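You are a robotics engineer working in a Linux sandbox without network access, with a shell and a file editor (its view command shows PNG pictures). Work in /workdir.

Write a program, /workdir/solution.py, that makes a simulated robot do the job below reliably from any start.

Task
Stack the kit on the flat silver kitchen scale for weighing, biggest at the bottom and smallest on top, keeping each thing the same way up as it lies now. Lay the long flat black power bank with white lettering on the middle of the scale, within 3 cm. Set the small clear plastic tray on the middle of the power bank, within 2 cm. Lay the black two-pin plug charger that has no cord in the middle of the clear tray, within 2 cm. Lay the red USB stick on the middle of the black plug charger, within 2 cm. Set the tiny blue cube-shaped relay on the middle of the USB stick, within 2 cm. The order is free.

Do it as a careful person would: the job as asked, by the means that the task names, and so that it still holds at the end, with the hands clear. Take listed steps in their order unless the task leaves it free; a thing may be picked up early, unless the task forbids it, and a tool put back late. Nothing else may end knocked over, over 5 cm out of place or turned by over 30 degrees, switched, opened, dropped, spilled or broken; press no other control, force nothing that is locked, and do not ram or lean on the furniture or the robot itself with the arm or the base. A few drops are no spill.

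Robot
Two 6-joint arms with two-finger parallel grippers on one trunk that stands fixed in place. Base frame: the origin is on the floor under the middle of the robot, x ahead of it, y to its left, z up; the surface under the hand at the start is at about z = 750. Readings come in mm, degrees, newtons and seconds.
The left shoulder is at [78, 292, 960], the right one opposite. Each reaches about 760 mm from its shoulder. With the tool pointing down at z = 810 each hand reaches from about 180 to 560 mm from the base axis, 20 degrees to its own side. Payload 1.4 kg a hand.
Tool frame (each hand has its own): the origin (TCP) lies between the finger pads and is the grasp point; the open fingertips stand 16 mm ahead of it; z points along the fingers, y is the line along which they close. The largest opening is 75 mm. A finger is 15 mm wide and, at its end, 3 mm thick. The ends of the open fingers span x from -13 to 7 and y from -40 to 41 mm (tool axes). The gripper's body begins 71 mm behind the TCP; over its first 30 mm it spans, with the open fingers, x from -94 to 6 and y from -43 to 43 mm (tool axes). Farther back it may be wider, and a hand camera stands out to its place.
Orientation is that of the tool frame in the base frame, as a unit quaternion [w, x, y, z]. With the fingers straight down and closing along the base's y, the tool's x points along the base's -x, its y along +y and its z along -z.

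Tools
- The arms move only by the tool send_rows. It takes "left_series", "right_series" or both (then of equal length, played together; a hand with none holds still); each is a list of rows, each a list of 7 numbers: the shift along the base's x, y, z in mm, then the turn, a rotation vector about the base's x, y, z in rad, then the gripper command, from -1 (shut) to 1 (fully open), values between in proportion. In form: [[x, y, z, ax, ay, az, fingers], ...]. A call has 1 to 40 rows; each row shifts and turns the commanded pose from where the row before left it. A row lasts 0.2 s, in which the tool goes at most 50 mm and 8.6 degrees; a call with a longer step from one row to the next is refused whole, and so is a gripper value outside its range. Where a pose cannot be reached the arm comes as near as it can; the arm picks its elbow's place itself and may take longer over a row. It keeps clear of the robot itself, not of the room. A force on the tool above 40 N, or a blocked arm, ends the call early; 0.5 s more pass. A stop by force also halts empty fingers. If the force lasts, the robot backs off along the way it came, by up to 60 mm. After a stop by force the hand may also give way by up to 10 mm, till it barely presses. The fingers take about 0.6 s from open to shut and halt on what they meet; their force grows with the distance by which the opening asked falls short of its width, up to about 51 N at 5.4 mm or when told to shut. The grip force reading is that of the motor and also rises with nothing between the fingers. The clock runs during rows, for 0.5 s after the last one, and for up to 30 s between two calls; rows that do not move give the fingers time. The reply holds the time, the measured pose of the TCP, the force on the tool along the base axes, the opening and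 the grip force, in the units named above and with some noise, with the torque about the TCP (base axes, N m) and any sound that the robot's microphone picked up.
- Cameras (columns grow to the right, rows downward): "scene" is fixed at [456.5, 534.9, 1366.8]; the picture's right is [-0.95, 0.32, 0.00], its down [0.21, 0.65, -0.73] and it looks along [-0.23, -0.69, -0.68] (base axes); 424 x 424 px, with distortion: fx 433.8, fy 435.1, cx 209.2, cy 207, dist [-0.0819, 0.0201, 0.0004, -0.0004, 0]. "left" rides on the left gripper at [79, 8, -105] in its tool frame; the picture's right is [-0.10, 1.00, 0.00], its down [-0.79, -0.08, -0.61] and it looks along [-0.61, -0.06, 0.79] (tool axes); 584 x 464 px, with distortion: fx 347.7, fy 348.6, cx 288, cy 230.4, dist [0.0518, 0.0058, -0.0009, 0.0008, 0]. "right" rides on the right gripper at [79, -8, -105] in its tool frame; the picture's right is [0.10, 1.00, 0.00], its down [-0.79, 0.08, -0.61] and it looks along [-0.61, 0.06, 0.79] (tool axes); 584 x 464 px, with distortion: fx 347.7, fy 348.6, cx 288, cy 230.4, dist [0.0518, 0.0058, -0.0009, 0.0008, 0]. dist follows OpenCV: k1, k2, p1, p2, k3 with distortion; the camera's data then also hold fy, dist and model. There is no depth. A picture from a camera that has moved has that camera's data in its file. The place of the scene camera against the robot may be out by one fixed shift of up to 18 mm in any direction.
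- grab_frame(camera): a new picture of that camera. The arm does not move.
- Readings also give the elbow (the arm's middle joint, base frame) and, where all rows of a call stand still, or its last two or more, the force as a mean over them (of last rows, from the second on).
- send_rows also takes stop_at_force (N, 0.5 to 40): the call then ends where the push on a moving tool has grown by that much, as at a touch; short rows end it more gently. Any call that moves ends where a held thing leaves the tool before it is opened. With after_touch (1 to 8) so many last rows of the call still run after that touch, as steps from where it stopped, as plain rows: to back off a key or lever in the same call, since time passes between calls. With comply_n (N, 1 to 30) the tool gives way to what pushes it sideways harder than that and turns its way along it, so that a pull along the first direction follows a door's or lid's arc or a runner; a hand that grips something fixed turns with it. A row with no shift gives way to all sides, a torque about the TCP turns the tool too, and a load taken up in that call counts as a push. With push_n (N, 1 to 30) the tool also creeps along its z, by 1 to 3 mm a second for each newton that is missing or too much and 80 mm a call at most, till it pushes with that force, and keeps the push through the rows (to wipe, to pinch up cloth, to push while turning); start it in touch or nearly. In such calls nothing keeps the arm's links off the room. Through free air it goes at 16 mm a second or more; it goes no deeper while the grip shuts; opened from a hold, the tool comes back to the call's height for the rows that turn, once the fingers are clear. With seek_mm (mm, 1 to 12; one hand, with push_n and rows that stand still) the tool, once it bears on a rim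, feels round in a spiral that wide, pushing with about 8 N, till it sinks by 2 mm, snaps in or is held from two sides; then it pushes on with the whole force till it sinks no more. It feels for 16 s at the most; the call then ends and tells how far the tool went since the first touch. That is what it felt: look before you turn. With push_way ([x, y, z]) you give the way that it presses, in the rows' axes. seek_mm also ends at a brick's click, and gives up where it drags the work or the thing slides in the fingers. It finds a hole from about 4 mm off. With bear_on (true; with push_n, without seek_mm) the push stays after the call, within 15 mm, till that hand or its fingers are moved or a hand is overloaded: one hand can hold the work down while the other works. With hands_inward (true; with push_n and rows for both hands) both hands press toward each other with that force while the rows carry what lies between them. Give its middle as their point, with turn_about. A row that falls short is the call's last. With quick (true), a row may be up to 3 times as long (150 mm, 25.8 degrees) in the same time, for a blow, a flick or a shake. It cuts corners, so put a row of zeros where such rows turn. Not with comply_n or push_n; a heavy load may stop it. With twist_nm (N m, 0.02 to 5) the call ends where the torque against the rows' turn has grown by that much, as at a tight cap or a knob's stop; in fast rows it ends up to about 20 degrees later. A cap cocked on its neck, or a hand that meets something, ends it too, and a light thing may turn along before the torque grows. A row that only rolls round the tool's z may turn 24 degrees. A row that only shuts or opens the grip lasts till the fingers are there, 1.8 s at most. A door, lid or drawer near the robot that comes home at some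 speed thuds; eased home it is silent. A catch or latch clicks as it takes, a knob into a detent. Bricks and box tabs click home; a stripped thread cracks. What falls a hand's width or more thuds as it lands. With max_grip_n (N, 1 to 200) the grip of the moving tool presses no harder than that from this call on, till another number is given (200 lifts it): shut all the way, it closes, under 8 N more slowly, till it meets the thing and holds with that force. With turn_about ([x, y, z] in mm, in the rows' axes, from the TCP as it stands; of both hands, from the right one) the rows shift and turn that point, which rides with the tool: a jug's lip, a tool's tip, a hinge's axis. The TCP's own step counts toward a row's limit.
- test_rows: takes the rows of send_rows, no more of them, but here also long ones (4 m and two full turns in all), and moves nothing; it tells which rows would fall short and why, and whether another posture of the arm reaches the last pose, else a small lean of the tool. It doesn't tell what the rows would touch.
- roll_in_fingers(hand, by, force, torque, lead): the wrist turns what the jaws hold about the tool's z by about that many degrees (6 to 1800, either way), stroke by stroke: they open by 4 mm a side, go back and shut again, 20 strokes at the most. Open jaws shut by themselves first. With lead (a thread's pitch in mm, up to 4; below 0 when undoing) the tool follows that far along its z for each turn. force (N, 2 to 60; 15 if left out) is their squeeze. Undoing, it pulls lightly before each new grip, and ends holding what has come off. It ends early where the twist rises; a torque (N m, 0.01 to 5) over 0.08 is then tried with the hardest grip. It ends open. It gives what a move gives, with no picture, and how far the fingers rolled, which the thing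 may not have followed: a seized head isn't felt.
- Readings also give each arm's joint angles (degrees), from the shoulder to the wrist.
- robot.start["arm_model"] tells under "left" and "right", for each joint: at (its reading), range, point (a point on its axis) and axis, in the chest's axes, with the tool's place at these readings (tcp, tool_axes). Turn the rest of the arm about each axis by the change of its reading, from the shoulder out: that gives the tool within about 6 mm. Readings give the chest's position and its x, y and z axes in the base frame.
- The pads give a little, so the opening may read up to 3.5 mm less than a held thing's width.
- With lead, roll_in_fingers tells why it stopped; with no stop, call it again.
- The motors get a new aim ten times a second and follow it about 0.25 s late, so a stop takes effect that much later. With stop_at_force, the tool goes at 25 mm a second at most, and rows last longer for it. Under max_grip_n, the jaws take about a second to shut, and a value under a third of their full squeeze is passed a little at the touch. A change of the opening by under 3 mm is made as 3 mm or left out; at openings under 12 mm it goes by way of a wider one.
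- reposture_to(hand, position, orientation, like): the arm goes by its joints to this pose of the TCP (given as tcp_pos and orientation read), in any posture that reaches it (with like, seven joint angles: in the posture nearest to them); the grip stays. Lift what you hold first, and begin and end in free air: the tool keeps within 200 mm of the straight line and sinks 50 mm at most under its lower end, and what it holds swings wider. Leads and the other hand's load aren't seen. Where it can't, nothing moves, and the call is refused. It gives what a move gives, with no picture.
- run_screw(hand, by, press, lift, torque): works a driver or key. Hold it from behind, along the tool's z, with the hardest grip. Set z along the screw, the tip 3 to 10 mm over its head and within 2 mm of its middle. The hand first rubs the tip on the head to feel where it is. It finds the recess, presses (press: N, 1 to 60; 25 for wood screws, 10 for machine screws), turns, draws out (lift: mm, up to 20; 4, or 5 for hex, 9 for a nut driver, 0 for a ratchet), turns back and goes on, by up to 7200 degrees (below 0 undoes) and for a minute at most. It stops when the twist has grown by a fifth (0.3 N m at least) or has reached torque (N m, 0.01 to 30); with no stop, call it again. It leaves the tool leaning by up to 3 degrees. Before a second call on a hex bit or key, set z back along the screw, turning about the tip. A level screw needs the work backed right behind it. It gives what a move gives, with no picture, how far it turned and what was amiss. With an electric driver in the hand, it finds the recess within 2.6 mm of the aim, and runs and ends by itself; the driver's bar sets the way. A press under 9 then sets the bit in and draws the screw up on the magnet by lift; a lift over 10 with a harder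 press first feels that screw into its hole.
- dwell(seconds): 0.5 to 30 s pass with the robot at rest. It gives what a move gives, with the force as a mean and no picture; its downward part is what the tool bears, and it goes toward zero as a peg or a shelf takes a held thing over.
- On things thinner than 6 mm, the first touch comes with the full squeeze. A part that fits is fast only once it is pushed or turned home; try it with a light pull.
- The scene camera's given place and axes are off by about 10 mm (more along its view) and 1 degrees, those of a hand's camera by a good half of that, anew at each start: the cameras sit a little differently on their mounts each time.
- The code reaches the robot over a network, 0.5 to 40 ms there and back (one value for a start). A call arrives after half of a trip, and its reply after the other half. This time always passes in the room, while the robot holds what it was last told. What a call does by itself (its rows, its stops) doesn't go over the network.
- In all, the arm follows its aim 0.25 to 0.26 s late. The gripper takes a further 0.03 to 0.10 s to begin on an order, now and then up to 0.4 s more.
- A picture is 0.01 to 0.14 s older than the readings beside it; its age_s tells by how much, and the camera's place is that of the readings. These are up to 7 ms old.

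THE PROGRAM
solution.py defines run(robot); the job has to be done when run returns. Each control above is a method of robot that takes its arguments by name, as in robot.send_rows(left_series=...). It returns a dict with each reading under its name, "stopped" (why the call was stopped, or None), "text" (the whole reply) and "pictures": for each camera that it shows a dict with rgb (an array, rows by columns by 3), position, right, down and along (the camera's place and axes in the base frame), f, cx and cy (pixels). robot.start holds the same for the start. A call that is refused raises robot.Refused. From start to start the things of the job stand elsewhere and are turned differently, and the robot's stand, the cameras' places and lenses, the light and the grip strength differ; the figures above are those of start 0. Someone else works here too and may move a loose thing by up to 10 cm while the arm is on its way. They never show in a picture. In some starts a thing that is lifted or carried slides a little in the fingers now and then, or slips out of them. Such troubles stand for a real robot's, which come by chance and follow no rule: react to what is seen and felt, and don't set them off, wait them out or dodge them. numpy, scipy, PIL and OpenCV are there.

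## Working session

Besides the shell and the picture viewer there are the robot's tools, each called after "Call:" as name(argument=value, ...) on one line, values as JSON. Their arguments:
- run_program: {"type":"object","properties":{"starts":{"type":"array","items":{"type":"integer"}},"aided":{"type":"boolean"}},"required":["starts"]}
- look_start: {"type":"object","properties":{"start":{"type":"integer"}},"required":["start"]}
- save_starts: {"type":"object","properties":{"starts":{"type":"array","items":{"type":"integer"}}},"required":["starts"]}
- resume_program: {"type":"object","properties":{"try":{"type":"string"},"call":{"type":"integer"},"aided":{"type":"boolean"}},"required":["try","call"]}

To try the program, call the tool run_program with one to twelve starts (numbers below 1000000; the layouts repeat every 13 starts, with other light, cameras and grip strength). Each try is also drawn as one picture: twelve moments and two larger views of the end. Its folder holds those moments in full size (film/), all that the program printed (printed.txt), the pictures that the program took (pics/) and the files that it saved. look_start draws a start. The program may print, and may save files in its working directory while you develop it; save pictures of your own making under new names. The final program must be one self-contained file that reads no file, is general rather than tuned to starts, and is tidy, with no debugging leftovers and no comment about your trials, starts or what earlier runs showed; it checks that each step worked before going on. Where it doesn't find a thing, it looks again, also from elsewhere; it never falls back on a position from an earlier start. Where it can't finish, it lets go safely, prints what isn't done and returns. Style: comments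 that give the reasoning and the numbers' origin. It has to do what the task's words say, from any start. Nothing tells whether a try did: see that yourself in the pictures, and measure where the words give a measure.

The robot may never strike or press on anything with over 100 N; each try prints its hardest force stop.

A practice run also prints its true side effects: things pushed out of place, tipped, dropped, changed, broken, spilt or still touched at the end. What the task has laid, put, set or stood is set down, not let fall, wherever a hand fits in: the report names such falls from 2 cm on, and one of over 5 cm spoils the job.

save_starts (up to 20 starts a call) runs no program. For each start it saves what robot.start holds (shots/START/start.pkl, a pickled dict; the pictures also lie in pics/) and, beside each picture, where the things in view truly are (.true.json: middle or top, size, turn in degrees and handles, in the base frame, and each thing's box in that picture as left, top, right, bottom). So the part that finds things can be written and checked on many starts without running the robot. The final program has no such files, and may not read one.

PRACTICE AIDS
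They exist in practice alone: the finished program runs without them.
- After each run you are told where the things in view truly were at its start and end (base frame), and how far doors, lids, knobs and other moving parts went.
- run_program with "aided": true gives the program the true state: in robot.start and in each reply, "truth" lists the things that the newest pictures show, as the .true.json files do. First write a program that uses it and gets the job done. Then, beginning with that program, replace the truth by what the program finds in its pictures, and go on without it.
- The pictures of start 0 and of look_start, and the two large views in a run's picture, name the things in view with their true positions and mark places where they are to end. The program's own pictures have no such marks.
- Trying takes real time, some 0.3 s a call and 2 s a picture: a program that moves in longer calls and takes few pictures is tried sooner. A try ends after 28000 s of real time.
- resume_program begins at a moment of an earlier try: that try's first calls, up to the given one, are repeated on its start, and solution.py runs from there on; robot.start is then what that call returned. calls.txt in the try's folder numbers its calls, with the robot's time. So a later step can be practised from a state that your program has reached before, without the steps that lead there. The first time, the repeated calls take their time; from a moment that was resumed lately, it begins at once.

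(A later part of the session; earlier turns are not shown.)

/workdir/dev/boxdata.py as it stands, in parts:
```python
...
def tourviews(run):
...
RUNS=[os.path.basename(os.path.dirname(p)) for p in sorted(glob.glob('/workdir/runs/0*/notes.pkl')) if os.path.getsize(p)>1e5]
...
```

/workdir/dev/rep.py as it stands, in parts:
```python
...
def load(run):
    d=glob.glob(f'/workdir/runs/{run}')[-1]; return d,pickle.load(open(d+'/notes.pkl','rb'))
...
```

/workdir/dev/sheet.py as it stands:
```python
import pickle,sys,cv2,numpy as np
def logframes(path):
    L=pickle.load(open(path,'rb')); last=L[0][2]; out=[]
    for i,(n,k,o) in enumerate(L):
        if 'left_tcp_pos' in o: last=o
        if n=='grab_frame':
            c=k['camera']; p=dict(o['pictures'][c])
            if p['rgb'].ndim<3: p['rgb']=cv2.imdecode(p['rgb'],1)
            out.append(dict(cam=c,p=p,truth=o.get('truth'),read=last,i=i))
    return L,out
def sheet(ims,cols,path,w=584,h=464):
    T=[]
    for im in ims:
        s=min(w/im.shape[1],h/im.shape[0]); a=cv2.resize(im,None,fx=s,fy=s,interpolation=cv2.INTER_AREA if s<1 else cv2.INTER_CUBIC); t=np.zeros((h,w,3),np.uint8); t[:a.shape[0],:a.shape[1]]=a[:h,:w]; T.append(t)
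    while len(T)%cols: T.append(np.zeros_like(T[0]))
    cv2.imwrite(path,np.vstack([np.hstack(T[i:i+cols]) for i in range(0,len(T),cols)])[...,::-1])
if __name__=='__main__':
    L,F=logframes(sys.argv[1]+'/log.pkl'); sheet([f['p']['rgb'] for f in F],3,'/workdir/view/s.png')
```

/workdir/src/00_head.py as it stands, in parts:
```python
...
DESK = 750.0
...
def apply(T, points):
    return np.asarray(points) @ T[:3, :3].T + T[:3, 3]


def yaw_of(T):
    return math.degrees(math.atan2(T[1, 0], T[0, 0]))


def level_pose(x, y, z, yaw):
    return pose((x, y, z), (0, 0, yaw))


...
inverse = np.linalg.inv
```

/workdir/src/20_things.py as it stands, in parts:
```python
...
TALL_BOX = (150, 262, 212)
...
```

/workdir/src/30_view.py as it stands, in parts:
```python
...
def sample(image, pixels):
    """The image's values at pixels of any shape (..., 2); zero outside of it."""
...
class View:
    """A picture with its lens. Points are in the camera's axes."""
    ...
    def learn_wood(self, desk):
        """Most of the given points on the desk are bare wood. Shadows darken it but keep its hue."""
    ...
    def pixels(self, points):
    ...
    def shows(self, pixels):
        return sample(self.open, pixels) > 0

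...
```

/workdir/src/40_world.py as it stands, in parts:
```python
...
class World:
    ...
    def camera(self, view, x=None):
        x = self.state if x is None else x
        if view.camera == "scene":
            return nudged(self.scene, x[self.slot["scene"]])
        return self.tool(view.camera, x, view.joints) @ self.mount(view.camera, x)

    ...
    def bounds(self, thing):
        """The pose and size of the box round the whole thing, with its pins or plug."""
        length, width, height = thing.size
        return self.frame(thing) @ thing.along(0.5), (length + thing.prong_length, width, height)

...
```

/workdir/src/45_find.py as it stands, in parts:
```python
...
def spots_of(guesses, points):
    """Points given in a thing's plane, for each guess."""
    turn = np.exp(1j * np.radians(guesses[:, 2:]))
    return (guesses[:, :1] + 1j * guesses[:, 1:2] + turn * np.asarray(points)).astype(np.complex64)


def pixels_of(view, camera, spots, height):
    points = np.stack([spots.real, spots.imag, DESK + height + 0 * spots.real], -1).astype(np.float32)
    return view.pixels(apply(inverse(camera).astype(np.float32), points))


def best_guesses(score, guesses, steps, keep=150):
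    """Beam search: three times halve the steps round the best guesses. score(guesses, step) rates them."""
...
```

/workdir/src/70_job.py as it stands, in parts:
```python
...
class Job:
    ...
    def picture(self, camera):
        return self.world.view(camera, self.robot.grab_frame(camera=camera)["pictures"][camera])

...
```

```bash
cd /workdir; cat src/70_job.py; cat dev/logwrap.py
```

```text
# ---------------------------------------------------------------- the job

# Hand poses as (x, y, z, yaw, tilt). Parked, the arms leave the scene camera's view free. The tour
# passes over the tall box and turns the wrists both ways, which shows their errors.
PARK = {"left": (210, 360, 1030, 0, 10), "right": (210, -400, 1030, 0, 10)}
TOUR = {"left": [(340, 190, 1005, -15, 0), (380, 190, 1005, -70, 10), (370, 130, 1005, 55, 10), (305, 360, 1005, 15, 0)],
        "right": [(350, -130, 990, 20, 5), (390, -150, 990, 80, 10), (370, -100, 990, -55, 10), (320, -330, 990, 0, 0)]}
FOUND = 0.22    # a search's score from which its find is tried; true finds score 0.25 to 0.9
STRAY = 130     # how far a thing may be from where it was: someone may move it by 10 cm


def hand_pose(x, y, z, yaw, tilt):
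    return shifted(hand_turn(yaw, tilt), (x, y, z))


def tilt_of(T):
    return math.degrees(math.acos(min(1.0, T[2, 2])))


class Job:
    def __init__(self, robot):
        self.robot = robot
        self.arms = {hand: Arm(robot, hand) for hand in HANDS}
        self.world = World(robot.start, self.arms)
        self.planner = Planner(self.world)
        self.things = self.world.things
        self.working = None    # the hand that isn't parked
        self.grip = None       # with which it took, or is about to take, a thing

    # -- looking

    def picture(self, camera):
        return self.world.view(camera, self.robot.grab_frame(camera=camera)["pictures"][camera])

    def find(self, thing, views, near=None, supports=(None,)):
        """Search the pictures for the thing, everywhere or near a spot. Returns whether it was found."""
        area = WORK_AREA if near is None else (near - STRAY, near + STRAY)
        finds = [(*search(self.world, thing, support, views, area), support) for support in supports]
        return any(score > FOUND and self.world.adopt(thing, support, T, view)
                   for score, T, view, support in sorted(finds, key=lambda find: -find[0]))

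    def look(self, view):
        """Learn from a picture and follow up what has moved. Returns the things that are where they
        are thought to be, and those that should show well but don't."""
        world, seen, missed = self.world, set(), set()
        for thing, (shown, matched) in world.fit(view).items():
            if matched < MATCH and shown > 0.45 and thing.parent not in HANDS:
                if thing.parent is None and self.find(thing, [view], world.frame(thing)[:2, 3]):
                    matched = 1
                elif world.allow_for_move(view, thing, (3, 3, 6, 5, 5, 2)):
                    matched = world.fit(view, [thing]).get(thing, (0, 0))[1]
                if matched < MATCH:
                    missed.add(thing)
            if matched >= MATCH:
                seen.add(thing)
        return seen, missed

    def tour(self):
        """Pictures of the whole desk: one of the scene camera and four of each hand."""
        self.park()
        views = [self.picture("scene")]
        for thing in self.things:
            if thing.anchor is None and thing.last is None:
                self.find(thing, views)
        for hand in HANDS:
            for station in TOUR[hand]:
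                self.sweep(hand, station)
                views.append(self.picture(hand))
                self.world.fit(views[-1])
            self.sweep(hand, PARK[hand])
        return views

    def survey(self):
        """Find the things and the obstacles, and with them the errors of the cameras and the arms."""
        world = self.world
        for hand in HANDS:
            world.view(hand, self.robot.start["pictures"][hand])
            x, y, z = world.tool(hand)[:3, 3]
            if z < 1000:
                self.sweep(hand, (x, y, 1005, 0, 15))
            self.sweep(hand, PARK[hand])
        views = self.tour()
        for thing in self.things:
            score, T, view = search(world, thing, None, views)
            if score > FOUND and (thing.anchor is None or thing.size[0] < 1.25 * thing.size[1]
                                  or math.dist(T[:2, 3], world.frame(thing)[:2, 3]) > 10):
                world.adopt(thing, None, T, view)
        self.planner.tall_box, _ = find_tall_box(world, views[:5])
        self.planner.clutter = cluttered_spots(world, views)

    def seek(self, thing):
        """Look for a lost thing: round the place where it was, then all over the desk, then closely
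        at the spot that is most like it. One that has been carried may have dropped onto the stack."""
        scale = self.things[0]
        supports = [None] + [other for other in self.world.known if thing.last is not None and thing.last[2, 3] > DESK + 8
                             and scale in (other, *rests_on(other))]

        def peer(spot, height):
            views = []
            for hand, T in itertools.islice(self.planner.viewpoints(spot, height), 3):
                self.travel(hand, T)
                views.append(self.picture(hand))
                self.look(views[-1])
                if self.find(thing, views, spot, supports):
                    return True
            return False

        if thing.last is not None and peer(thing.last[:2, 3], 190):
            return
        views = self.tour()
        if not self.find(thing, views, None, supports):
            _, T, _ = search(self.world, thing, None, views)
            if T is None or not peer(T[:2, 3], 130):
                raise Trouble(f"the {thing.name} is nowhere to be seen")

    # -- moving

    def sweep(self, hand, station):
        """Go by the joints to a pose high over the desk."""
        arm = self.arms[hand]
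        arm.follow(np.linspace(arm.joints, joints_for(hand, hand_pose(*station)), 10)[1:], 32)

    def travel(self, hand, goal, speed=30):
        if self.working not in (None, hand):
            self.park()
        self.working = hand
        self.arms[hand].follow(self.planner.route(hand, goal), speed)

    def park(self):
        if self.working:
            self.travel(self.working, hand_pose(*PARK[self.working]))
            if self.arms[self.working].opening < FULL_OPEN:
                self.arms[self.working].set_opening(FULL_OPEN)
            self.working = None

    def glide(self, hand, goal, tolerance=None):
        """A short, slow and straight move, ending within the tolerance if one is given."""
        start = self.world.tool(hand)
        path = [self.world.joints_to_read(hand, nudged(start, difference(start, goal) * part))
                for part in np.linspace(0, 1, 5)[1:]]
        self.arms[hand].follow(path, 9)
        if tolerance:
            self.arms[hand].settle(path[-1], tolerance)

    def withdraw(self, hand):
        """Take the empty hand straight up from between the things, and open it for a free view."""
        self.glide(hand, raised(self.world.tool(hand), LOOK_HEIGHT))
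        self.grip = None
        if self.planner.has_room(hand, self.world.tool(hand)):
            self.arms[hand].set_opening(FULL_OPEN)

    # -- taking and setting down

    def pick(self, hand, thing, grip):
        """Take the thing, looking at it once more at each stage of the way down."""
        world, arm, planned = self.world, self.arms[hand], self.world.bounds(thing)[0]

        def aim(height):
            return raised(world.frame(thing) @ grip.pose, height)

        def check_place():
            if thing not in self.look(self.picture(hand))[0]:
                world.lose(thing)
                raise Trouble(f"the {thing.name} is not where it was")
            if np.abs(difference(planned, world.bounds(thing)[0])).max() > 11:
                raise Trouble(f"the {thing.name} lies otherwise than was planned for")

        if not self.planner.has_room(hand, aim(LOOK_HEIGHT)):
            arm.set_opening(min(arm.opening, grip.opening))
        self.travel(hand, aim(LOOK_HEIGHT))
        check_place()
        self.grip = grip
        arm.set_opening(grip.opening)
        for height, tolerance in ((thing.size[2] - thing.tip_height + 8, 1.1), (2, 1.3)):
            self.glide(hand, aim(height), tolerance)
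            check_place()
        arm.settle(world.joints_to_read(hand, aim(0)), 0.9)
        arm.set_opening(0, thing.force)
        # The pads give by up to 3.5 mm; leaning fingers stand farther apart.
        if not -4.5 < arm.width - thing.size[grip.axis] < 4 + 0.3 * abs(grip.lean):
            world.lose(thing)
            raise Trouble(f"the fingers closed to {arm.width:.0f} mm on the {thing.name}")
        # The pads centre the thing and square it up; only along them does it stay where it was.
        held, found = inverse(grip.pose), inverse(world.tool(hand)) @ world.frame(thing)
        held[[0, 2], 3] = found[[0, 2], 3]
        spread = np.array([0, 0, 0.5, 1, 1, 1])
        spread[[grip.axis, 1 - grip.axis, 3 + grip.axis]] = 2, 0.5 + 0.5 * abs(grip.lean), 0.4 + 0.1 * abs(grip.lean)
        world.put(thing, hand, world.tool(hand) @ held, spread)
        self.glide(hand, raised(world.tool(hand), 24))
        self.check_hold(hand, thing)

    def holds(self, hand, thing):
        return self.arms[hand].width > thing.size[self.grip.axis] - 5.5

    def check_hold(self, hand, thing):
        """See how the thing sits in the fingers now: it can slide along the pads and turn between them."""
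        view = self.picture(hand)
        if not self.holds(hand, thing):
            raise Trouble(f"the {thing.name} has slipped out")
        slide = np.array([0, 0, 0.7, 0, 0, 4])
        slide[[self.grip.axis, 1 - self.grip.axis, 3 + self.grip.axis, 4 - self.grip.axis]] = 5, 1.5, 0.2, 3
        self.world.loosen(thing, slide / 12)
        self.world.allow_for_move(view, thing, slide)
        return self.look(view)

    def place(self, hand, thing, target, support):
        """Set the held thing down at the target, steering by its outline and that of the support."""
        world, arm = self.world, self.arms[hand]
        on_support = inverse(world.frame(support)) @ target

        def seat():
            T = world.frame(support) @ on_support
            return level_pose(*T[:3, 3], yaw_of(T))

        def aim(height):
            return raised(seat(), height) @ inverse(world.frame(thing)) @ world.tool(hand)

        rim = support.size[2] - support.deck if support else 0
        self.travel(hand, aim(rim + 22), 22)
        seen, missed = self.check_hold(hand, thing)
        stack = [support, *rests_on(support)] if support else []
        if stack and not seen.intersection(stack):
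            world.lose(stack[-1])
            raise Trouble(f"the {stack[-1].name} is not where it was")
        if np.abs(difference(target, seat())).max() > 25:
            raise Trouble(f"the {support.name} lies otherwise than was planned for")
        for _ in range(3):
            for height, tolerance in ((rim + 8, 1.2), (3, 1.2)):
                self.glide(hand, aim(height), tolerance)
                self.check_hold(hand, thing)
            # The aim lies a little past the touch, so that the thing is set down and not let fall.
            arm.settle(world.joints_to_read(hand, aim(-0.7)), 0.9, tries=4)
            if world.frame(thing)[2, 3] < seat()[2, 3] + 2.5:
                break
        else:
            raise Trouble(f"the {thing.name} does not go down onto its place")
        released = world.frame(thing)
        arm.set_opening(min(arm.width + 11, FULL_OPEN))
        world.put(thing, support, level_pose(*released[:2, 3], seat()[2, 3], yaw_of(released)), (0.2, 0.2, 2, 1.5, 1.5, 0.3))
        self.withdraw(hand)
        if thing not in self.look(self.picture(hand))[0]:
            world.lose(thing)
            raise Trouble(f"the {thing.name} is not where it was set down")

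    def recover(self):
        """After a trouble, free the working hand: what it still holds is set down on the desk."""
        hand = self.working
        if self.grip is None:
            return
        for thing in self.world.known:
            if thing.parent == hand and self.holds(hand, thing):
                return self.place(hand, thing, self.planner.place_for_load(hand, thing), None)
            if thing.parent == hand:
                self.world.lose(thing)
        self.arms[hand].set_opening(self.grip.opening)
        self.withdraw(hand)

    # -- the order of the work

    def seated(self, thing, support):
        """Whether the thing lies level on the middle of its support. One that carries nothing yet is
        held to a closer limit, since it is easily set right."""
        if thing.parent is not support:
            return False
        world, loaded = self.world, any(other.parent is thing for other in self.things)
        offset = math.dist(*((world.frame(t) @ t.along(1 / 3))[:2, 3] for t in (thing, support)))
        return offset < thing.tolerance * (0.7 if loaded else 0.45) and tilt_of(world.frame(thing)) < 9

    def undone(self):
        return [(thing, support) for support, thing in zip(self.things, self.things[1:])
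                if not self.seated(thing, support)]

    def step(self):
        """The next piece of work on the lowest thing that isn't seated."""
        thing, support = self.undone()[0]
        for needed in (support, thing):
            if needed.anchor is None:
                return self.seek(needed)
        move = self.planner.next_move(thing, support)
        self.pick(move.hand, move.thing, move.grip)
        self.place(move.hand, move.thing, move.target, move.support)

    def run(self):
        self.survey()
        troubles = 0
        # Five things, each passed on once, take ten steps.
        for _ in range(40):
            try:
                self.recover()
                if not self.undone() or troubles >= 12:
                    break
                self.step()
            except Trouble as trouble:
                troubles += 1
                print("Trouble:", trouble)
        self.park()
        for thing, support in self.undone():
            print(f"Not done: the {thing.name} does not lie on the middle of the {support.name}.")


def run(robot):
    Job(robot).run()


# ---- development only
import pickle as _pickle, time as _time, traceback as _tb, copy as _copy
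_run = run; _NOTES = []; _TRUTH = {}
_TN = {'kitchen scale': ('kitchen scale', 90), 'power bank': ('power bank', 90), 'clear tray': ('small clear tray', 0), 'plug charger': ('plug charger', 0), 'USB stick': ('usb stick', 0), 'relay': ('relay', 0)}
class _Log:
    def __init__(s, r):
        s._r = r; s.start = r.start; s.Refused = r.Refused; s.log = [('start', {}, r.start)]
    def __getattr__(s, n):
        def f(**k):
            o = getattr(s._r, n)(**k)
            c = dict(o)
            for t in o.get('truth') or []: _TRUTH[t['name']] = {**t, 'call': len(s.log)}
            if 'truth' in c: c['truth'] = [t for t in c['truth'] if 'size' in t]
            if n == 'grab_frame':
                c['pictures'] = {a: {**p, 'rgb': cv2.imencode('.png', p['rgb'])[1]} for a, p in o['pictures'].items()}
            s.log.append((n, k, c)); return o
        return f
def _note(kind, **k): _NOTES.append(dict(kind=kind, call=len(_LOG.log) - 1, **k))
def _wrap(cls, name, after):
    old = getattr(cls, name)
    def new(self, *a, **k):
        n0 = len(_LOG.log)
        try: r = old(self, *a, **k)
        except Trouble as e: _note('trouble', where=name, text=str(e)); raise
        after(self, r, len(_LOG.log) - n0, *a, **k); return r
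    setattr(cls, name, new)
def _snap(W):
    return dict(state=W.state.copy(), cov=W.cov.astype(np.float32), things=[(t.parent.name if isinstance(t.parent, Thing) else t.parent, t.anchor, t.prong_votes) for t in W.things],
                frames={t.name: W.frame(t) for t in W.known}, tools={h: W.tool(h) for h in HANDS})
_fit0 = World.fit
def _fit(W, view, things=None):
    before = _snap(W); r = _fit0(W, view, things)
    _note('fit', cam=view.camera, report={t.name: v for t, v in r.items()}, before=before, after=_snap(W), camera=W.camera(view), truth={n: _TRUTH.get(v[0]) for n, v in _TN.items()}); return r
World.fit = _fit
_wrap(Arm, 'settle', lambda s, r, n, goal, tol, **k: _note('settle', hand=s.hand, left=r, n=n, tol=tol, miss=difference(link_poses(s.hand, goal)[-1], link_poses(s.hand, s.joints)[-1]), force=s.reply[s.hand + '_force']))
_wrap(Arm, 'set_opening', lambda s, r, n, *a, **k: _note('open', hand=s.hand, asked=a[0], width=s.width, force=s.reply[s.hand + '_finger_force']))
_wrap(World, 'adopt', lambda s, r, n, thing, sup, T, view: _note('adopt', thing=thing.name, ok=r, at=T[:2, 3], on=sup and sup.name))
_wrap(World, 'allow_for_move', lambda s, r, n, view, thing, spread: r and _note('moved', thing=thing.name))
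def _planned(s, r, n, *a):
    R = r.grip.pose
    _note('plan', thing=r.thing.name, hand=r.hand, tilt=round(math.degrees(math.atan2(-R[2, 0], -R[2, 2]))), lean=r.grip.lean, target=r.target, on=r.support and r.support.name, box=s.tall_box)
_wrap(Planner, 'next_move', _planned)
for _n in ('pick', 'place', 'seek'): _wrap(Job, _n, lambda s, r, n, *a, _n=_n: _note(_n, result=r))
def run(robot):
    global _LOG
    _LOG = L = _Log(robot); t = _time.process_time()
    try: _run(L)
    except Exception: print(_tb.format_exc()[-600:])
    finally:
        _note('end', cpu=_time.process_time() - t)
        _NOTES[-1]['frames'] = _NOTES and [n for n in _NOTES if n['kind'] == 'fit'][-1]['after']['frames']
        _pickle.dump(L.log, open('log.pkl', 'wb'))
        _pickle.dump(_NOTES, open('notes.pkl', 'wb'))
```

```bash
cd /workdir; export OMP_NUM_THREADS=1; cat dev/boxdata.py; cat dev/R.py; ls runs; cat dev/plansim.py
```

```text
"""Collects the tour pictures of logged tries with the filter state after the survey."""
exec(open('/workdir/dev/R.py').read())
def tourviews(run):
    R=Rep(run); W=R.W; first=[n for n in R.N if n['kind']=='plan'][0]['call']; calls=[c for c in sorted(R.F) if 0<c<=first]; V=[]
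    last=[n for n in R.N if n['kind']=='fit' and n['call']<=first][-1]
    for c in calls:
        f=R.F[c]; o=[o for k,_,o in R.L[:c] if k in('send_rows','start')][-1]
        for a in R.arms.values(): a.reply=o
        restore(W,last['after']); V.append(W.view(f['cam'],f['p']))
    restore(W,last['after'])
    t=[t for _,_,o in R.L for t in o.get('truth') or [] if t['name']=='wide clear box'][0]
    th=last['truth']['relay']; off=W.frame(W.things[5])[:2,3]-th['centre'][:2] if W.things[5].anchor is not None else np.zeros(2)
    return W,V,level_pose(*(np.array(t['centre'][:2])+off),DESK,t['yaw']+90)
RUNS=[os.path.basename(os.path.dirname(p)) for p in sorted(glob.glob('/workdir/runs/0*/notes.pkl')) if os.path.getsize(p)>1e5]
if __name__=='__main__':
    for run in sys.argv[1].split(',') if len(sys.argv)>1 else RUNS:
        W,V,B=tourviews(run); t=time.time(); T,s=find_tall_box(W,V[:5]); print(run,(T-B)[:2,3].round(),round(yaw_of(T)-yaw_of(B),1),'%.2f %.0fs'%(s,time.time()-t),B[:2,3].round())
exec(open('/workdir/dev/refit.py').read().rsplit("if __name__=='__main__':",1)[0])
002_start0
003_start0
003_start1
003_start8
003_start9
004_start1
006_start15
006_start17
006_start19
006_start20
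006_start21
006_start22
006_start23
006_start24
006_start25
006_start26
006_start29
006_start31
007_start21
007_start25
007_start26
008_start1
008_start9
009_start1
009_start9
010_start2
010_start21
010_start25
010_start26
010_start4
010_start6
011_start6
012_start6
013_start6
014_start1
014_start2
014_start21
014_start25
014_start4
014_start6
r007_start21
r007_start25
r007_start26
exec(open('/workdir/dev/h.py').read())
import collections
def alltruth(layout):
    T={}
    for s in (layout,layout+13,layout+26):
        if os.path.exists(f'/workdir/shots/{s}'): T.update(truth_of(s))
    return T
def build(layout):
    st=pickle.load(open(f'/workdir/shots/{layout}/start.pkl','rb')); arms,W=setup(st); T=alltruth(layout); P=Planner(W)
    for t in W.things: W.put(t,None,tpose(T,t),[.1]*6); t.prong_votes=1.
    b=T.get('wide clear box',{'centre':[425,381],'yaw':-89}); P.tall_box=level_pose(*b['centre'][:2],DESK,b['yaw']+90)
    g=np.mgrid[230:680:5,-330:380:5]; sp=(g[0]+1j*g[1]).ravel(); edge=b['centre'][0]-425+280-8
    other=[(level_pose(*t['centre'][:2],DESK,t['yaw']),t['size']) for n,t in T.items() if 'size' in t and n not in [v[0] for v in TN.values()] and t.get('foot_top_z',[0])[0]>740 and max(t['size'])<500]
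    tk=sp.real<edge
    for B in other: tk|=outside_by(sp,*B)<=0
    P.clutter=sp[tk]; P.other=other; P.edge=edge
    return W,P
def setq(W,hand,q,width=75):
    T=link_poses(hand,q)[-1]; r=cv2.Rodrigues(T[:3,:3])[0].ravel(); a=np.linalg.norm(r)
    W.arms[hand].reply={hand+'_tcp_pos':T[:3,3],hand+'_orientation':[math.cos(a/2),*(r/a*math.sin(a/2))],hand+'_grip_width':width}
def rim(T,size):
    u=np.linspace(-.5,.5,30); p=np.r_[u*size[0]+.5j*size[1],u*size[0]-.5j*size[1],.5*size[0]+1j*u*size[1],-.5*size[0]+1j*u*size[1],0]
    return complex(*T[:2,3])+p*np.exp(1j*math.radians(yaw_of(T)))
def shove(W,P,t,rng,gap=8):
    T0=W.frame(t)
    for _ in range(200):
        a=rng.uniform(0,6.283); d=rng.uniform(50,100); W.put(t,None,shifted(T0@pose(turn=(0,0,rng.uniform(-15,15))),(d*math.cos(a),d*math.sin(a),0)),[.1]*6)
        B=W.bounds(t); r=rim(*B)
        if r.real.min()>P.edge and all(outside_by(r,*b).min()>gap and outside_by(rim(*b),*B).min()>gap for b in P.boxes([t])+P.other) and min(math.dist(ARM_FOOT[h][:2],B[0][:2,3]) for h in HANDS)<590: return
    W.put(t,None,T0,[.1]*6)
class Sim(Job):
    def __init__(s,W,P):
        s.world,s.planner,s.things,s.arms=W,P,W.things,W.arms; s.working=None; s.grip=None; s.log=[]
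        for h in HANDS:
            setq(W,h,joints_for(h,hand_pose(*PARK[h]))); a=W.arms[h]
            a.follow=lambda path,speed,h=h,a=a: setq(W,h,path[-1],a.width)
            a.settle=lambda goal,*x,h=h,a=a,**k: setq(W,h,goal,a.width)
            def so(o,f=200,h=h,a=a): a.opening=o; setq(W,h,a.joints,o if o else s.cur.size[s.grip.axis])
            a.set_opening=so
    def picture(s,c): return None
    def look(s,v): return set(s.things),set()
    def check_hold(s,h,t): return s.look(None)
    def pick(s,hand,thing,grip,*a):
        s.cur=thing; R=grip.pose; s.log.append('%s:%s t%d l%d e%d'%(thing.name[:2],hand[0],round(math.degrees(math.atan2(-R[2,0],-R[2,2]))),grip.lean,s.world.joints_to_read(hand,s.world.frame(thing)@R)[2])); Job.pick(s,hand,thing,grip,*a)
def trial(layout,seed):
    W,P=build(layout); J=Sim(W,P); rng=np.random.default_rng(seed*13+layout); moved=set(); t0=time.time()
    try:
        for _ in range(20):
            if not J.undone(): break
            t=J.undone()[0][0]
            if seed and t not in moved: moved.add(t); shove(W,P,t,rng)
            J.step()
        else: raise Trouble('loop')
        J.park(); res='ok'
    except Trouble as e: res='%s at %s y%d'%(e,W.frame(t)[:2,3].round(),yaw_of(W.frame(t)))
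    return res,J,time.time()-t0
if __name__=='__main__':
    for seed in eval(sys.argv[1]):
        for layout in eval(sys.argv[2]) if len(sys.argv)>2 else range(13):
            res,J,dt=trial(layout,seed)
            if res!='ok' or not seed or len(sys.argv)>3: print(seed,layout,res,'%.0fs'%dt,' | '.join(J.log if res=='ok' else J.log[-1:]),flush=True)
```

```bash
cd /workdir; export OMP_NUM_THREADS=1; cat dev/refit.py; cat dev/h.py; ls dev; time python dev/boxdata.py 014_start1,014_start2,014_start21,014_start25,014_start4,014_start6
```

```text
exec(open('/workdir/dev/rep.py').read().split("if __name__")[0])
def restore(W,snap):
    W.state=snap['state'].copy(); c=snap['cov'].astype(float); w,v=np.linalg.eigh((c+c.T)/2); W.cov=(v*np.maximum(w,1e-7))@v.T; by={t.name:t for t in W.things}
    for t,(p,a,vt) in zip(W.things,snap['things']): t.parent=by.get(p,p); t.anchor=a; t.prong_votes=vt
class Rep:
    def __init__(s,run):
        s.d,s.N=load(run); s.L,F=logframes(s.d+'/log.pkl'); s.F={f['i']:f for f in F}; s.arms,s.W=setup(s.L[0][2])
    def at(s,c,which='before'):
        n=[n for n in s.N if n['kind']=='fit' and n['call']==c][0]
        o=[o for k,_,o in s.L[:c] if k in('send_rows','start')][-1]
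        for a in s.arms.values(): a.reply=o
        restore(s.W,n[which]); f=s.F[c]; v=s.W.view(f['cam'],f['p']); restore(s.W,n[which]); return n,v
    def calls(s): return sorted({n['call'] for n in s.N if n['kind']=='fit'})
def overlay(W,v,rep,crop=None,w=584,label=''):
    rgb=v.picture['rgb']; im=(255*np.clip(rgb/np.percentile(rgb,99),0,1)**.7).astype(np.uint8); x0,y0,x1,y1=crop or (0,0,*rgb.shape[1::-1]); s=w/(x1-x0)
    im=cv2.resize(im[y0:y1,x0:x1],None,fx=s,fy=s,interpolation=cv2.INTER_CUBIC)
    for t,(px,*_) in W._outlines(v,W.known,W.state).items():
        for u in px[::max(1,len(px)//40)]: cv2.circle(im,(int((u[0]+.5-x0)*s),int((u[1]+.5-y0)*s)),1,(0,255,0) if rep.get(t,(0,0))[1]>=.5 else (255,0,255),-1)
    cv2.putText(im,label,(4,16),0,.55,(255,255,0),1); return im
if __name__=='__main__':
    a=sys.argv[1:]; ims=[]; show=eval(a[1]) if len(a)>1 else []; kw=eval('dict(%s)'%(a[2] if len(a)>2 else '')); cols=kw.pop('cols',3)
    for run in a[0].split(','):
        R=Rep(run); line=run+' '
        for c in show or R.calls():
            n,v=R.at(c); t=time.time(); rep=R.W.fit(v)
            line+='[%d '%c+' '.join('%s%d>%d'%(t.name[:2],100*n['report'].get(t.name,(0,0))[1],100*m) for t,(s,m) in rep.items() if s>.3)+'] '
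            if show: ims.append(overlay(R.W,v,rep,label=str(c),**kw))
        print(line,'g%.2f t%.1f'%(v.grain,time.time()-t))
    if ims: sheet(ims,cols,'/workdir/view/s.png',ims[0].shape[1],max(i.shape[0] for i in ims))
import sys,glob,json,pickle,time,os; sys.path.insert(0,'/workdir/dev')
from sheet import *
exec(''.join(open(f).read() for f in sorted(glob.glob('/workdir/src/[0-9]*.py'))))
np.set_printoptions(precision=2,suppress=True,linewidth=200)
TN={'kitchen scale':('kitchen scale',90),'power bank':('power bank',90),'clear tray':('small clear tray',0),'plug charger':('plug charger',0),'USB stick':('usb stick',0),'relay':('relay',0)}
def truth_of(s): 
    T={}
    for c in('scene','left','right'):
        for t in json.load(open(f'/workdir/shots/{s}/pics/000_{c}.true.json'))['things']: T[t['name']]=t
    return T
def tpose(T,thing):
    n,a=TN[thing.name]; t=T[n]; return level_pose(t['centre'][0],t['centre'][1],t['foot_top_z'][0],t['yaw']+a)@pose((-thing.prong_length/2,0,0))
class Fake:
    def __init__(s,st): s.start=st
def setup(st):
    arms={h:Arm(Fake(st),h) for h in HANDS}; return arms,World(st,arms)
def draw(W,view,scale=1,gamma=.6):
    im=(255*(view.picture['rgb']/255.)**gamma).astype(np.uint8); im=cv2.resize(im,None,fx=scale,fy=scale,interpolation=cv2.INTER_CUBIC)
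    for t,(px,n,m,sh) in W._outlines(view,W.known,W.state).items():
        for u in px: cv2.circle(im,(int((u[0]+.5)*scale),int((u[1]+.5)*scale)),0 if scale<1.5 else 1,(0,255,0),-1)
    cs,_=cv2.findContours(cv2.resize(view.open,None,fx=scale,fy=scale,interpolation=cv2.INTER_NEAREST),cv2.RETR_LIST,cv2.CHAIN_APPROX_SIMPLE); cv2.drawContours(im,cs,-1,(90,90,255),1)
    return im
SURV=(15,17,19,20,21,22,23,24,25,26,29,31)
R.py
arm.py
base_probe.py
boxdata.py
cal.pkl
cal2.pkl
camerr.py
common.py
det.pkl
efit.py
finger.pkl
h.py
kin.py
logwrap.py
montage.py
overview.py
plansim.py
probe_settle.py
refit.py
rep.py
replay.py
shape_p.pkl
shapes_dev.py
sheet.py
sm.py
sub.py
survey_probe.py
t1.py
t10.py
t2.py
t3.py
t4.py
t5.py
t6.py
t7.py
t8.py
t9.py
tl.py
truecam15.pkl
truecam17.pkl
truecam19.pkl
truecam20.pkl
truecam21.pkl
truecam22.pkl
truecam23.pkl
truecam24.pkl
truecam25.pkl
truecam26.pkl
truecam29.pkl
truecam31.pkl
014_start1 [-0.  4.] -2.1 1.25 2s [377. 583.]
014_start2 [2. 0.] 1.6 1.30 2s [470. 586.]
014_start21 [-2.  6.] 1.6 1.52 2s [375. 482.]
014_start25 [2. 1.] -0.2 1.60 2s [425. 384.]
014_start4 [1. 1.] 0.1 0.99 2s [425. 527.]
014_start6 [-18.  12.] 9.9 1.49 2s [521. 534.]
real	0m19.592s
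user	0m19.336s
sys	0m0.607s
```

```bash
cd /workdir; export OMP_NUM_THREADS=1; cat > dev/boxview.py <<'E'
exec(open('/workdir/dev/boxdata.py').read().rsplit("if __name__=='__main__':",1)[0])
def wire(B,inset=0):
    x,y=TALL_BOX[0]/2-inset,TALL_BOX[1]/2-inset; c=[(-x,-y),(x,-y),(x,y),(-x,y)]
    L=[((*a,z),(*b,z)) for a,b in zip(c,c[1:]+c[:1]) for z in(0,212)]+[((*a,0),(*a,212)) for a in c]
    return np.concatenate([apply(B,np.linspace(a,b,14)) for a,b in L])
def show(W,V,Bs,idx=(0,1,3,4),w=700):
    ims=[]
    for i in idx:
        v=V[i]; rgb=v.picture['rgb']; im=(255*np.clip(rgb/np.percentile(rgb,99),0,1)**.8).astype(np.uint8); s=w/rgb.shape[1]; im=cv2.resize(im,None,fx=s,fy=s,interpolation=cv2.INTER_CUBIC)
        for B,col in zip(Bs,((0,255,0),(255,0,255))):
            P=apply(inverse(W.camera(v)),wire(B)); 
            for u in v.pixels(P[P[:,2]>20]): cv2.circle(im,(int((u[0]+.5)*s),int((u[1]+.5)*s)),1,col,-1)
        ims.append(im[:560])
    sheet(ims,2,'/workdir/view/s.png',w,560)
if __name__=='__main__':
    W,V,B=tourviews(sys.argv[1]); show(W,V,[B])
E
python dev/boxview.py 014_start6
```

```text
(no output)
```

View /workdir/view/s.png

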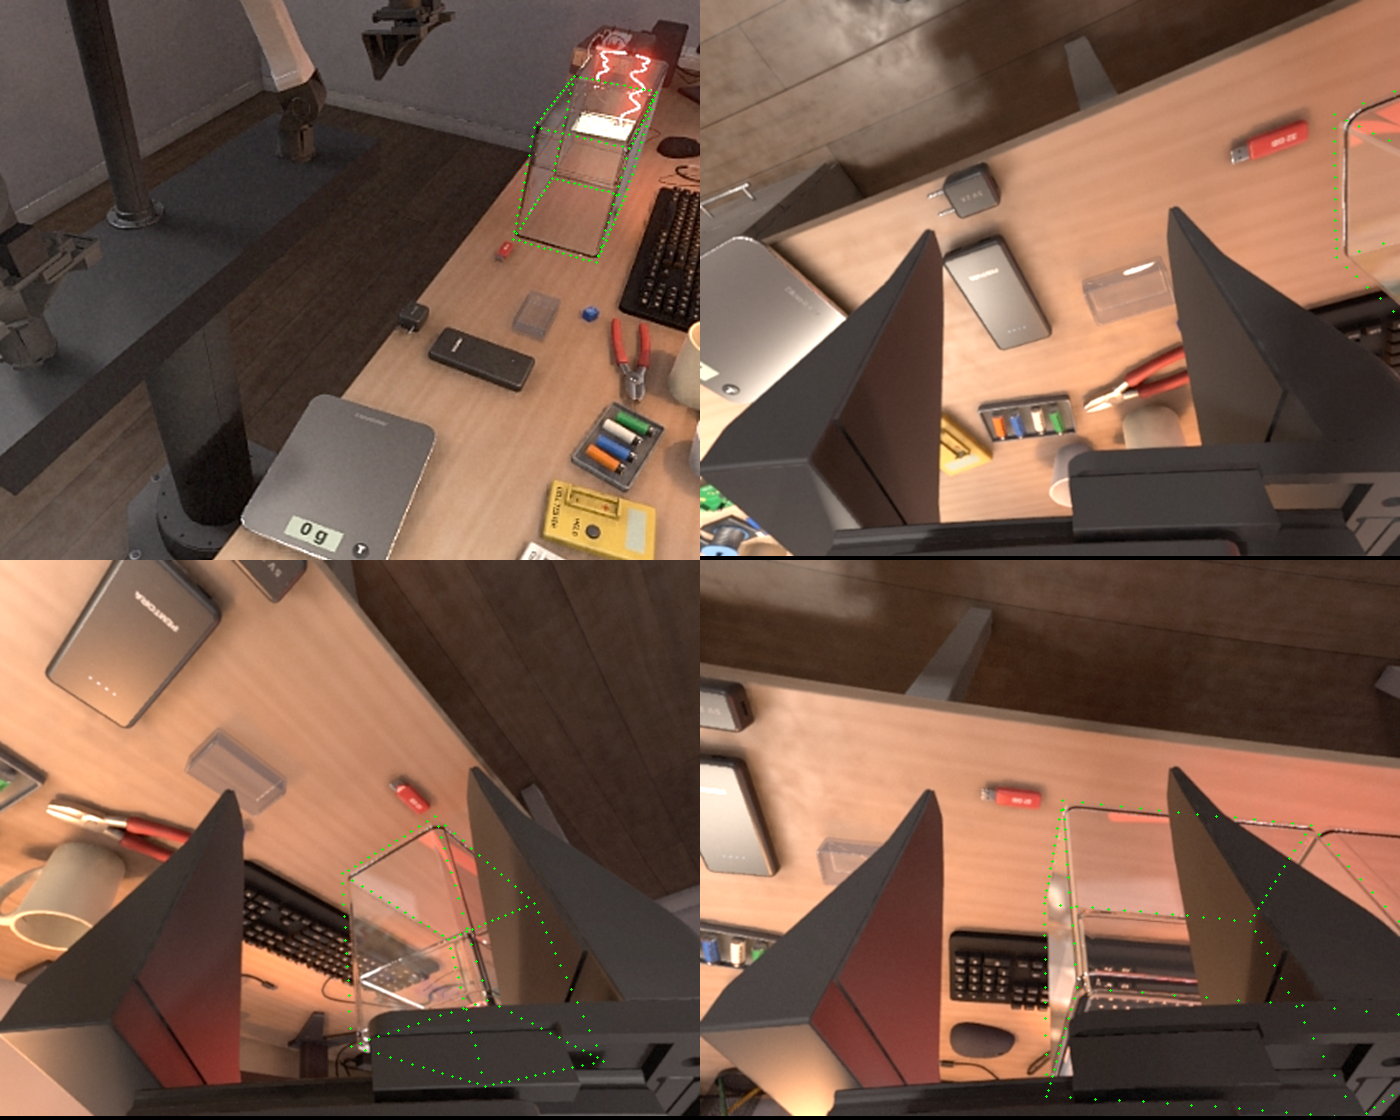

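```bash
cd /workdir; export OMP_NUM_THREADS=1; cat > dev/boxcache.py <<'E'
exec(open('/workdir/dev/boxdata.py').read().rsplit("if __name__=='__main__':",1)[0])
out={}
for run in RUNS:
    try: W,V,B=tourviews(run)
    except Exception as e: print(run,e); continue
    out[run]=dict(B=B,things=[W.bounds(t) for t in W.known],views=[dict(pic={**v.picture,'rgb':cv2.imencode('.png',v.picture['rgb'])[1]},cam=W.camera(v),open=cv2.imencode('.png',v.open)[1],tone=v.wood_tone) for v in V[:5]])
    print(run,end=' ',flush=True)
pickle.dump(out,open('/workdir/dev/boxcache.pkl','wb'))
E
python dev/boxcache.py; ls runs/006_start15; sed -n 1,40p dev/t10.py
```

```text
007_start21 007_start25 007_start26 010_start2 010_start21 010_start25 010_start26 010_start4 010_start6 014_start1 014_start2 014_start21 014_start25 014_start4 014_start6 calls.txt
film
film.png
log.pkl
notes.pkl
pics
printed.txt
solution.py
from efit import *
import glob
F=frames(sorted(glob.glob('../runs/*_start1/log.pkl'))[-1]); _,th,_=pickle.load(open('cal2.pkl','rb'))
G=[f for f in F if f['cam']!='scene']; o=[]
for i,f in enumerate(G):
    a=(255*(f['p']['rgb']/255.)**.45).astype(np.uint8)
    if i<4:
        R=quat(f['read']['left_orientation']); t=np.array(f['read']['left_tcp_pos'])
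        if i in(0,3): g=np.array([[x,0,z] for x in range(-150,151,25) for z in range(-275,26,25)])
        else: g=np.array([[-44,y,z] for y in range(-100,101,25) for z in range(-275,26,25)])
        a=a.copy()
        for u,x in zip(proj(f['p'],camR(f['p']),np.array(f['p']['position']),g@R.T+t),g): cv2.circle(a,(int(u[0]),int(u[1])),1,(255,0,0) if (x[2]==0 or x[0]==0==i%3 or (x[1]==0 and i%3)) else (0,255,0),-1)
    o.append(a[::-1,::-1])
cv2.imwrite('../view/a.png',np.vstack([np.hstack([o[0],o[1],o[2]]),np.hstack([o[4],o[5],o[6]])])[:,:,::-1])
```

```bash
cd /workdir; export OMP_NUM_THREADS=1; cat > dev/boxm.py <<'E'
exec(open('/workdir/dev/h.py').read())
C=pickle.load(open('/workdir/dev/boxcache.pkl','rb'))
class FW:
    def __init__(s,c): s.c=c; s.known=list(range(len(c['things'])))
    def camera(s,v): return v.cam
    def frame(s,i): return s.c['things'][i][0]
    def bounds(s,i): return s.c['things'][i]
def get(run):
    c=C[run]; V=[]
    for d in c['views']:
        v=View('x',{**d['pic'],'rgb':cv2.imdecode(d['pic']['rgb'],1)},None); v.open=cv2.imdecode(d['open'],0); v.cam=d['cam']
        v.learn_wood(apply(inverse(v.cam),np.mgrid[390:570:6,-560:400:6,DESK:DESK+1].reshape(3,-1).T)); V.append(v)
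    return FW(c),V,c['B']
if __name__=='__main__':
    rows=[]
    for run in ['007_start26','014_start1','014_start2','014_start21','014_start25','014_start4','014_start6']:
        W,V,B=get(run); g=np.mgrid[-110:110:1.,-190:10:1.]; P=apply(B,np.c_[g[0].ravel(),g[1].ravel(),0*g[0].ravel()]); ims=[]
        for v in V:
            px=v.pixels(apply(inverse(v.cam),P)); im=sample(v.rgb,px)*v.shows(px)[:,None]; im=im.reshape(*g[0].shape,3); im=(255*np.clip(im/np.percentile(v.rgb,99),0,1)).astype(np.uint8)
            for a,b in((35,59),(185,59),(35,190),(110,59),(35,120)): cv2.circle(im,(b,a),1,(0,255,0),-1)
            ims.append(im)
        rows.append(np.vstack([ims[i] for i in(0,1,3,4)]))
    cv2.imwrite('/workdir/view/s.png',np.hstack(rows)[:,:,::-1])
E
python dev/boxm.py
```

```text
(no output)
```

View /workdir/view/s.png

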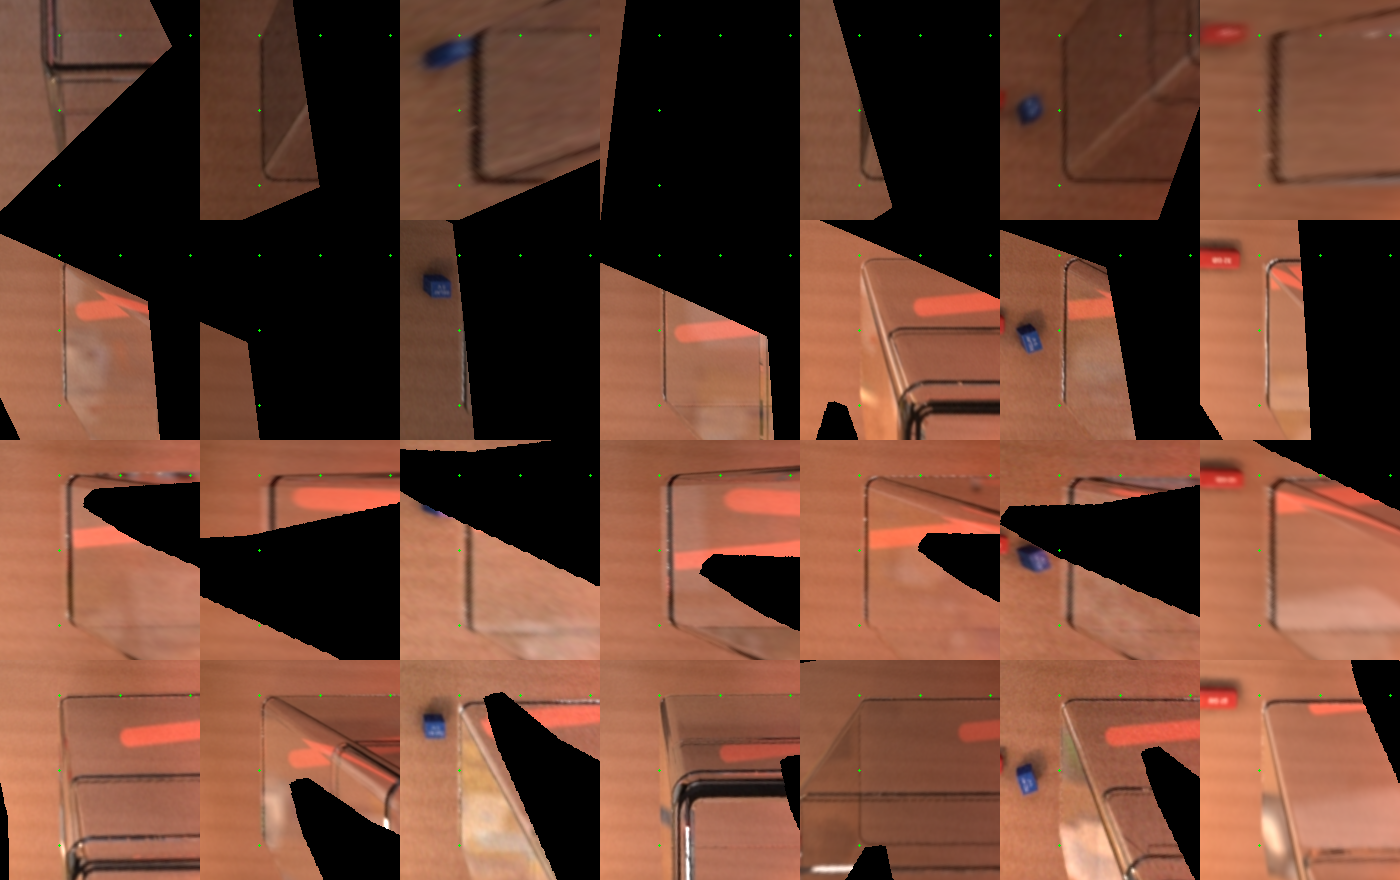

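```bash
cd /workdir; export OMP_NUM_THREADS=1; cat > dev/boxt.py <<'E'
exec(open('/workdir/dev/boxm.py').read().split("if __name__")[0])
def ftb(world, views, sig=1.3, floor=0.012, blur=2, allg=False):
    x, y = TALL_BOX[0] / 2 - 2, TALL_BOX[1] / 2 - 5
    lines = [(-x + (y - 12) * 1j, -x - (y - 12) * 1j, 16), (12 - x - y * 1j, x - 12 - y * 1j, 24),
             (-x - (y - 12) * 1j, -x - (y - 60) * 1j, 6), (x - (y - 12) * 1j, x - (y - 60) * 1j, 3)]
    points = np.concatenate([np.linspace(a, b, n) for a, b, n in lines])
    ways = np.concatenate([np.full(n, (b - a) / abs(b - a)) for a, b, n in lines])
    maps = []
    for view in views:
        light = cv2.GaussianBlur(np.log(view.rgb.sum(2) + 12), (0, 0), sig)
        xx, xy, yy = (cv2.Sobel(light, -1, *order) / 4 for order in ((2, 0), (1, 1), (0, 2)))
        size = np.hypot(xx - yy, 2 * xy)
        bright = cv2.medianBlur(view.wood, 5); bright = cv2.morphologyEx(bright, cv2.MORPH_CLOSE, np.ones((9, 9)))
        plain = np.clip(3 * cv2.erode(bright, np.ones((9, 9))), 0, 1)
        ridge = cv2.merge([xx - yy, 2 * xy]) * ((xx + yy > 0) * plain * view.open / (size + floor))[..., None]
        maps.append((view, world.camera(view), cv2.GaussianBlur(ridge, (0, 0), blur)))
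    def score(guesses, _):
        total = 0
        for view, camera, ridge in maps:
            here, ahead = (pixels_of(view, camera, spots_of(guesses, p), 1.0) for p in (points, points + ways))
            way = np.exp(2j * np.angle((ahead - here) @ (1, 1j)))
            total = total - ((sample(ridge, here) @ (1, 1j)) * np.conj(way)).real.mean(1)
        return total
    guesses = np.mgrid[330:600:4, 280:720:4, -6:7:3].reshape(3, -1).T.astype(float)
    for thing in world.known:
        guesses = guesses[(np.abs(guesses[:, :2] - world.frame(thing)[:2, 3]) > (x, y)).any(1)]
    s0=np.concatenate([score(guesses[i:i+20000],0) for i in range(0,len(guesses),20000)]); g0=guesses
    guesses, scores = best_guesses(score, guesses, np.array([4, 4, 3.0]))
    far=np.abs(g0[:,1]-guesses[0,1])>14
    return level_pose(*guesses[0, :2], DESK, guesses[0, 2]), scores[0], s0[far].max()
if __name__=='__main__':
  for kw in eval(sys.argv[1]):
    print(kw)
    for run in [r for r in C if not r.startswith('010') and r not in('007_start21','007_start25')]:
        W,V,B=get(run); t=time.time(); T,s,s2=ftb(W,V,**kw); print(' ',run,(T-B)[:2,3].round(),round(yaw_of(T)-yaw_of(B),1),'%.2f %.2f %.0fs'%(s,s2,time.time()-t))
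E
python dev/boxt.py "[{},dict(floor=.03),dict(sig=1,floor=.03,blur=2.5)]"
```

```text
{}
  007_start26 [-3. -0.] 0.9 0.76 0.39 5s
  014_start1 [-2. -1.] 0.5 0.69 0.48 5s
  014_start2 [-74. -10.] -1.0 0.61 0.54 4s
  014_start21 [-9.  4.] 3.5 0.63 0.54 6s
  014_start25 [ 1. -4.] 0.5 0.70 0.44 6s
  014_start4 [3. 0.] -0.2 0.73 0.31 4s
  014_start6 [3. 5.] 0.1 0.88 0.42 4s
{'floor': 0.03}
  007_start26 [-3. -0.] 0.9 0.58 0.30 5s
  014_start1 [-2. -1.] 0.5 0.52 0.40 5s
  014_start2 [-75.   8.] -1.0 0.48 0.42 4s
  014_start21 [ 212. -117.] 0.5 0.51 0.43 6s
  014_start25 [1. 1.] 0.1 0.53 0.36 6s
  014_start4 [3. 0.] -0.2 0.60 0.25 4s
  014_start6 [3. 5.] 0.1 0.71 0.32 4s
{'sig': 1, 'floor': 0.03, 'blur': 2.5}
  007_start26 [-3. -0.] 0.9 0.54 0.27 5s
  014_start1 [-2. -1.] 0.5 0.46 0.34 5s
  014_start2 [4. 0.] 0.5 0.42 0.35 4s
  014_start21 [-9.  4.] 3.5 0.45 0.39 6s
  014_start25 [ 1. -2.] 0.5 0.47 0.32 6s
  014_start4 [3. 0.] -0.2 0.51 0.21 5s
  014_start6 [3. 4.] 0.1 0.62 0.29 4s
```

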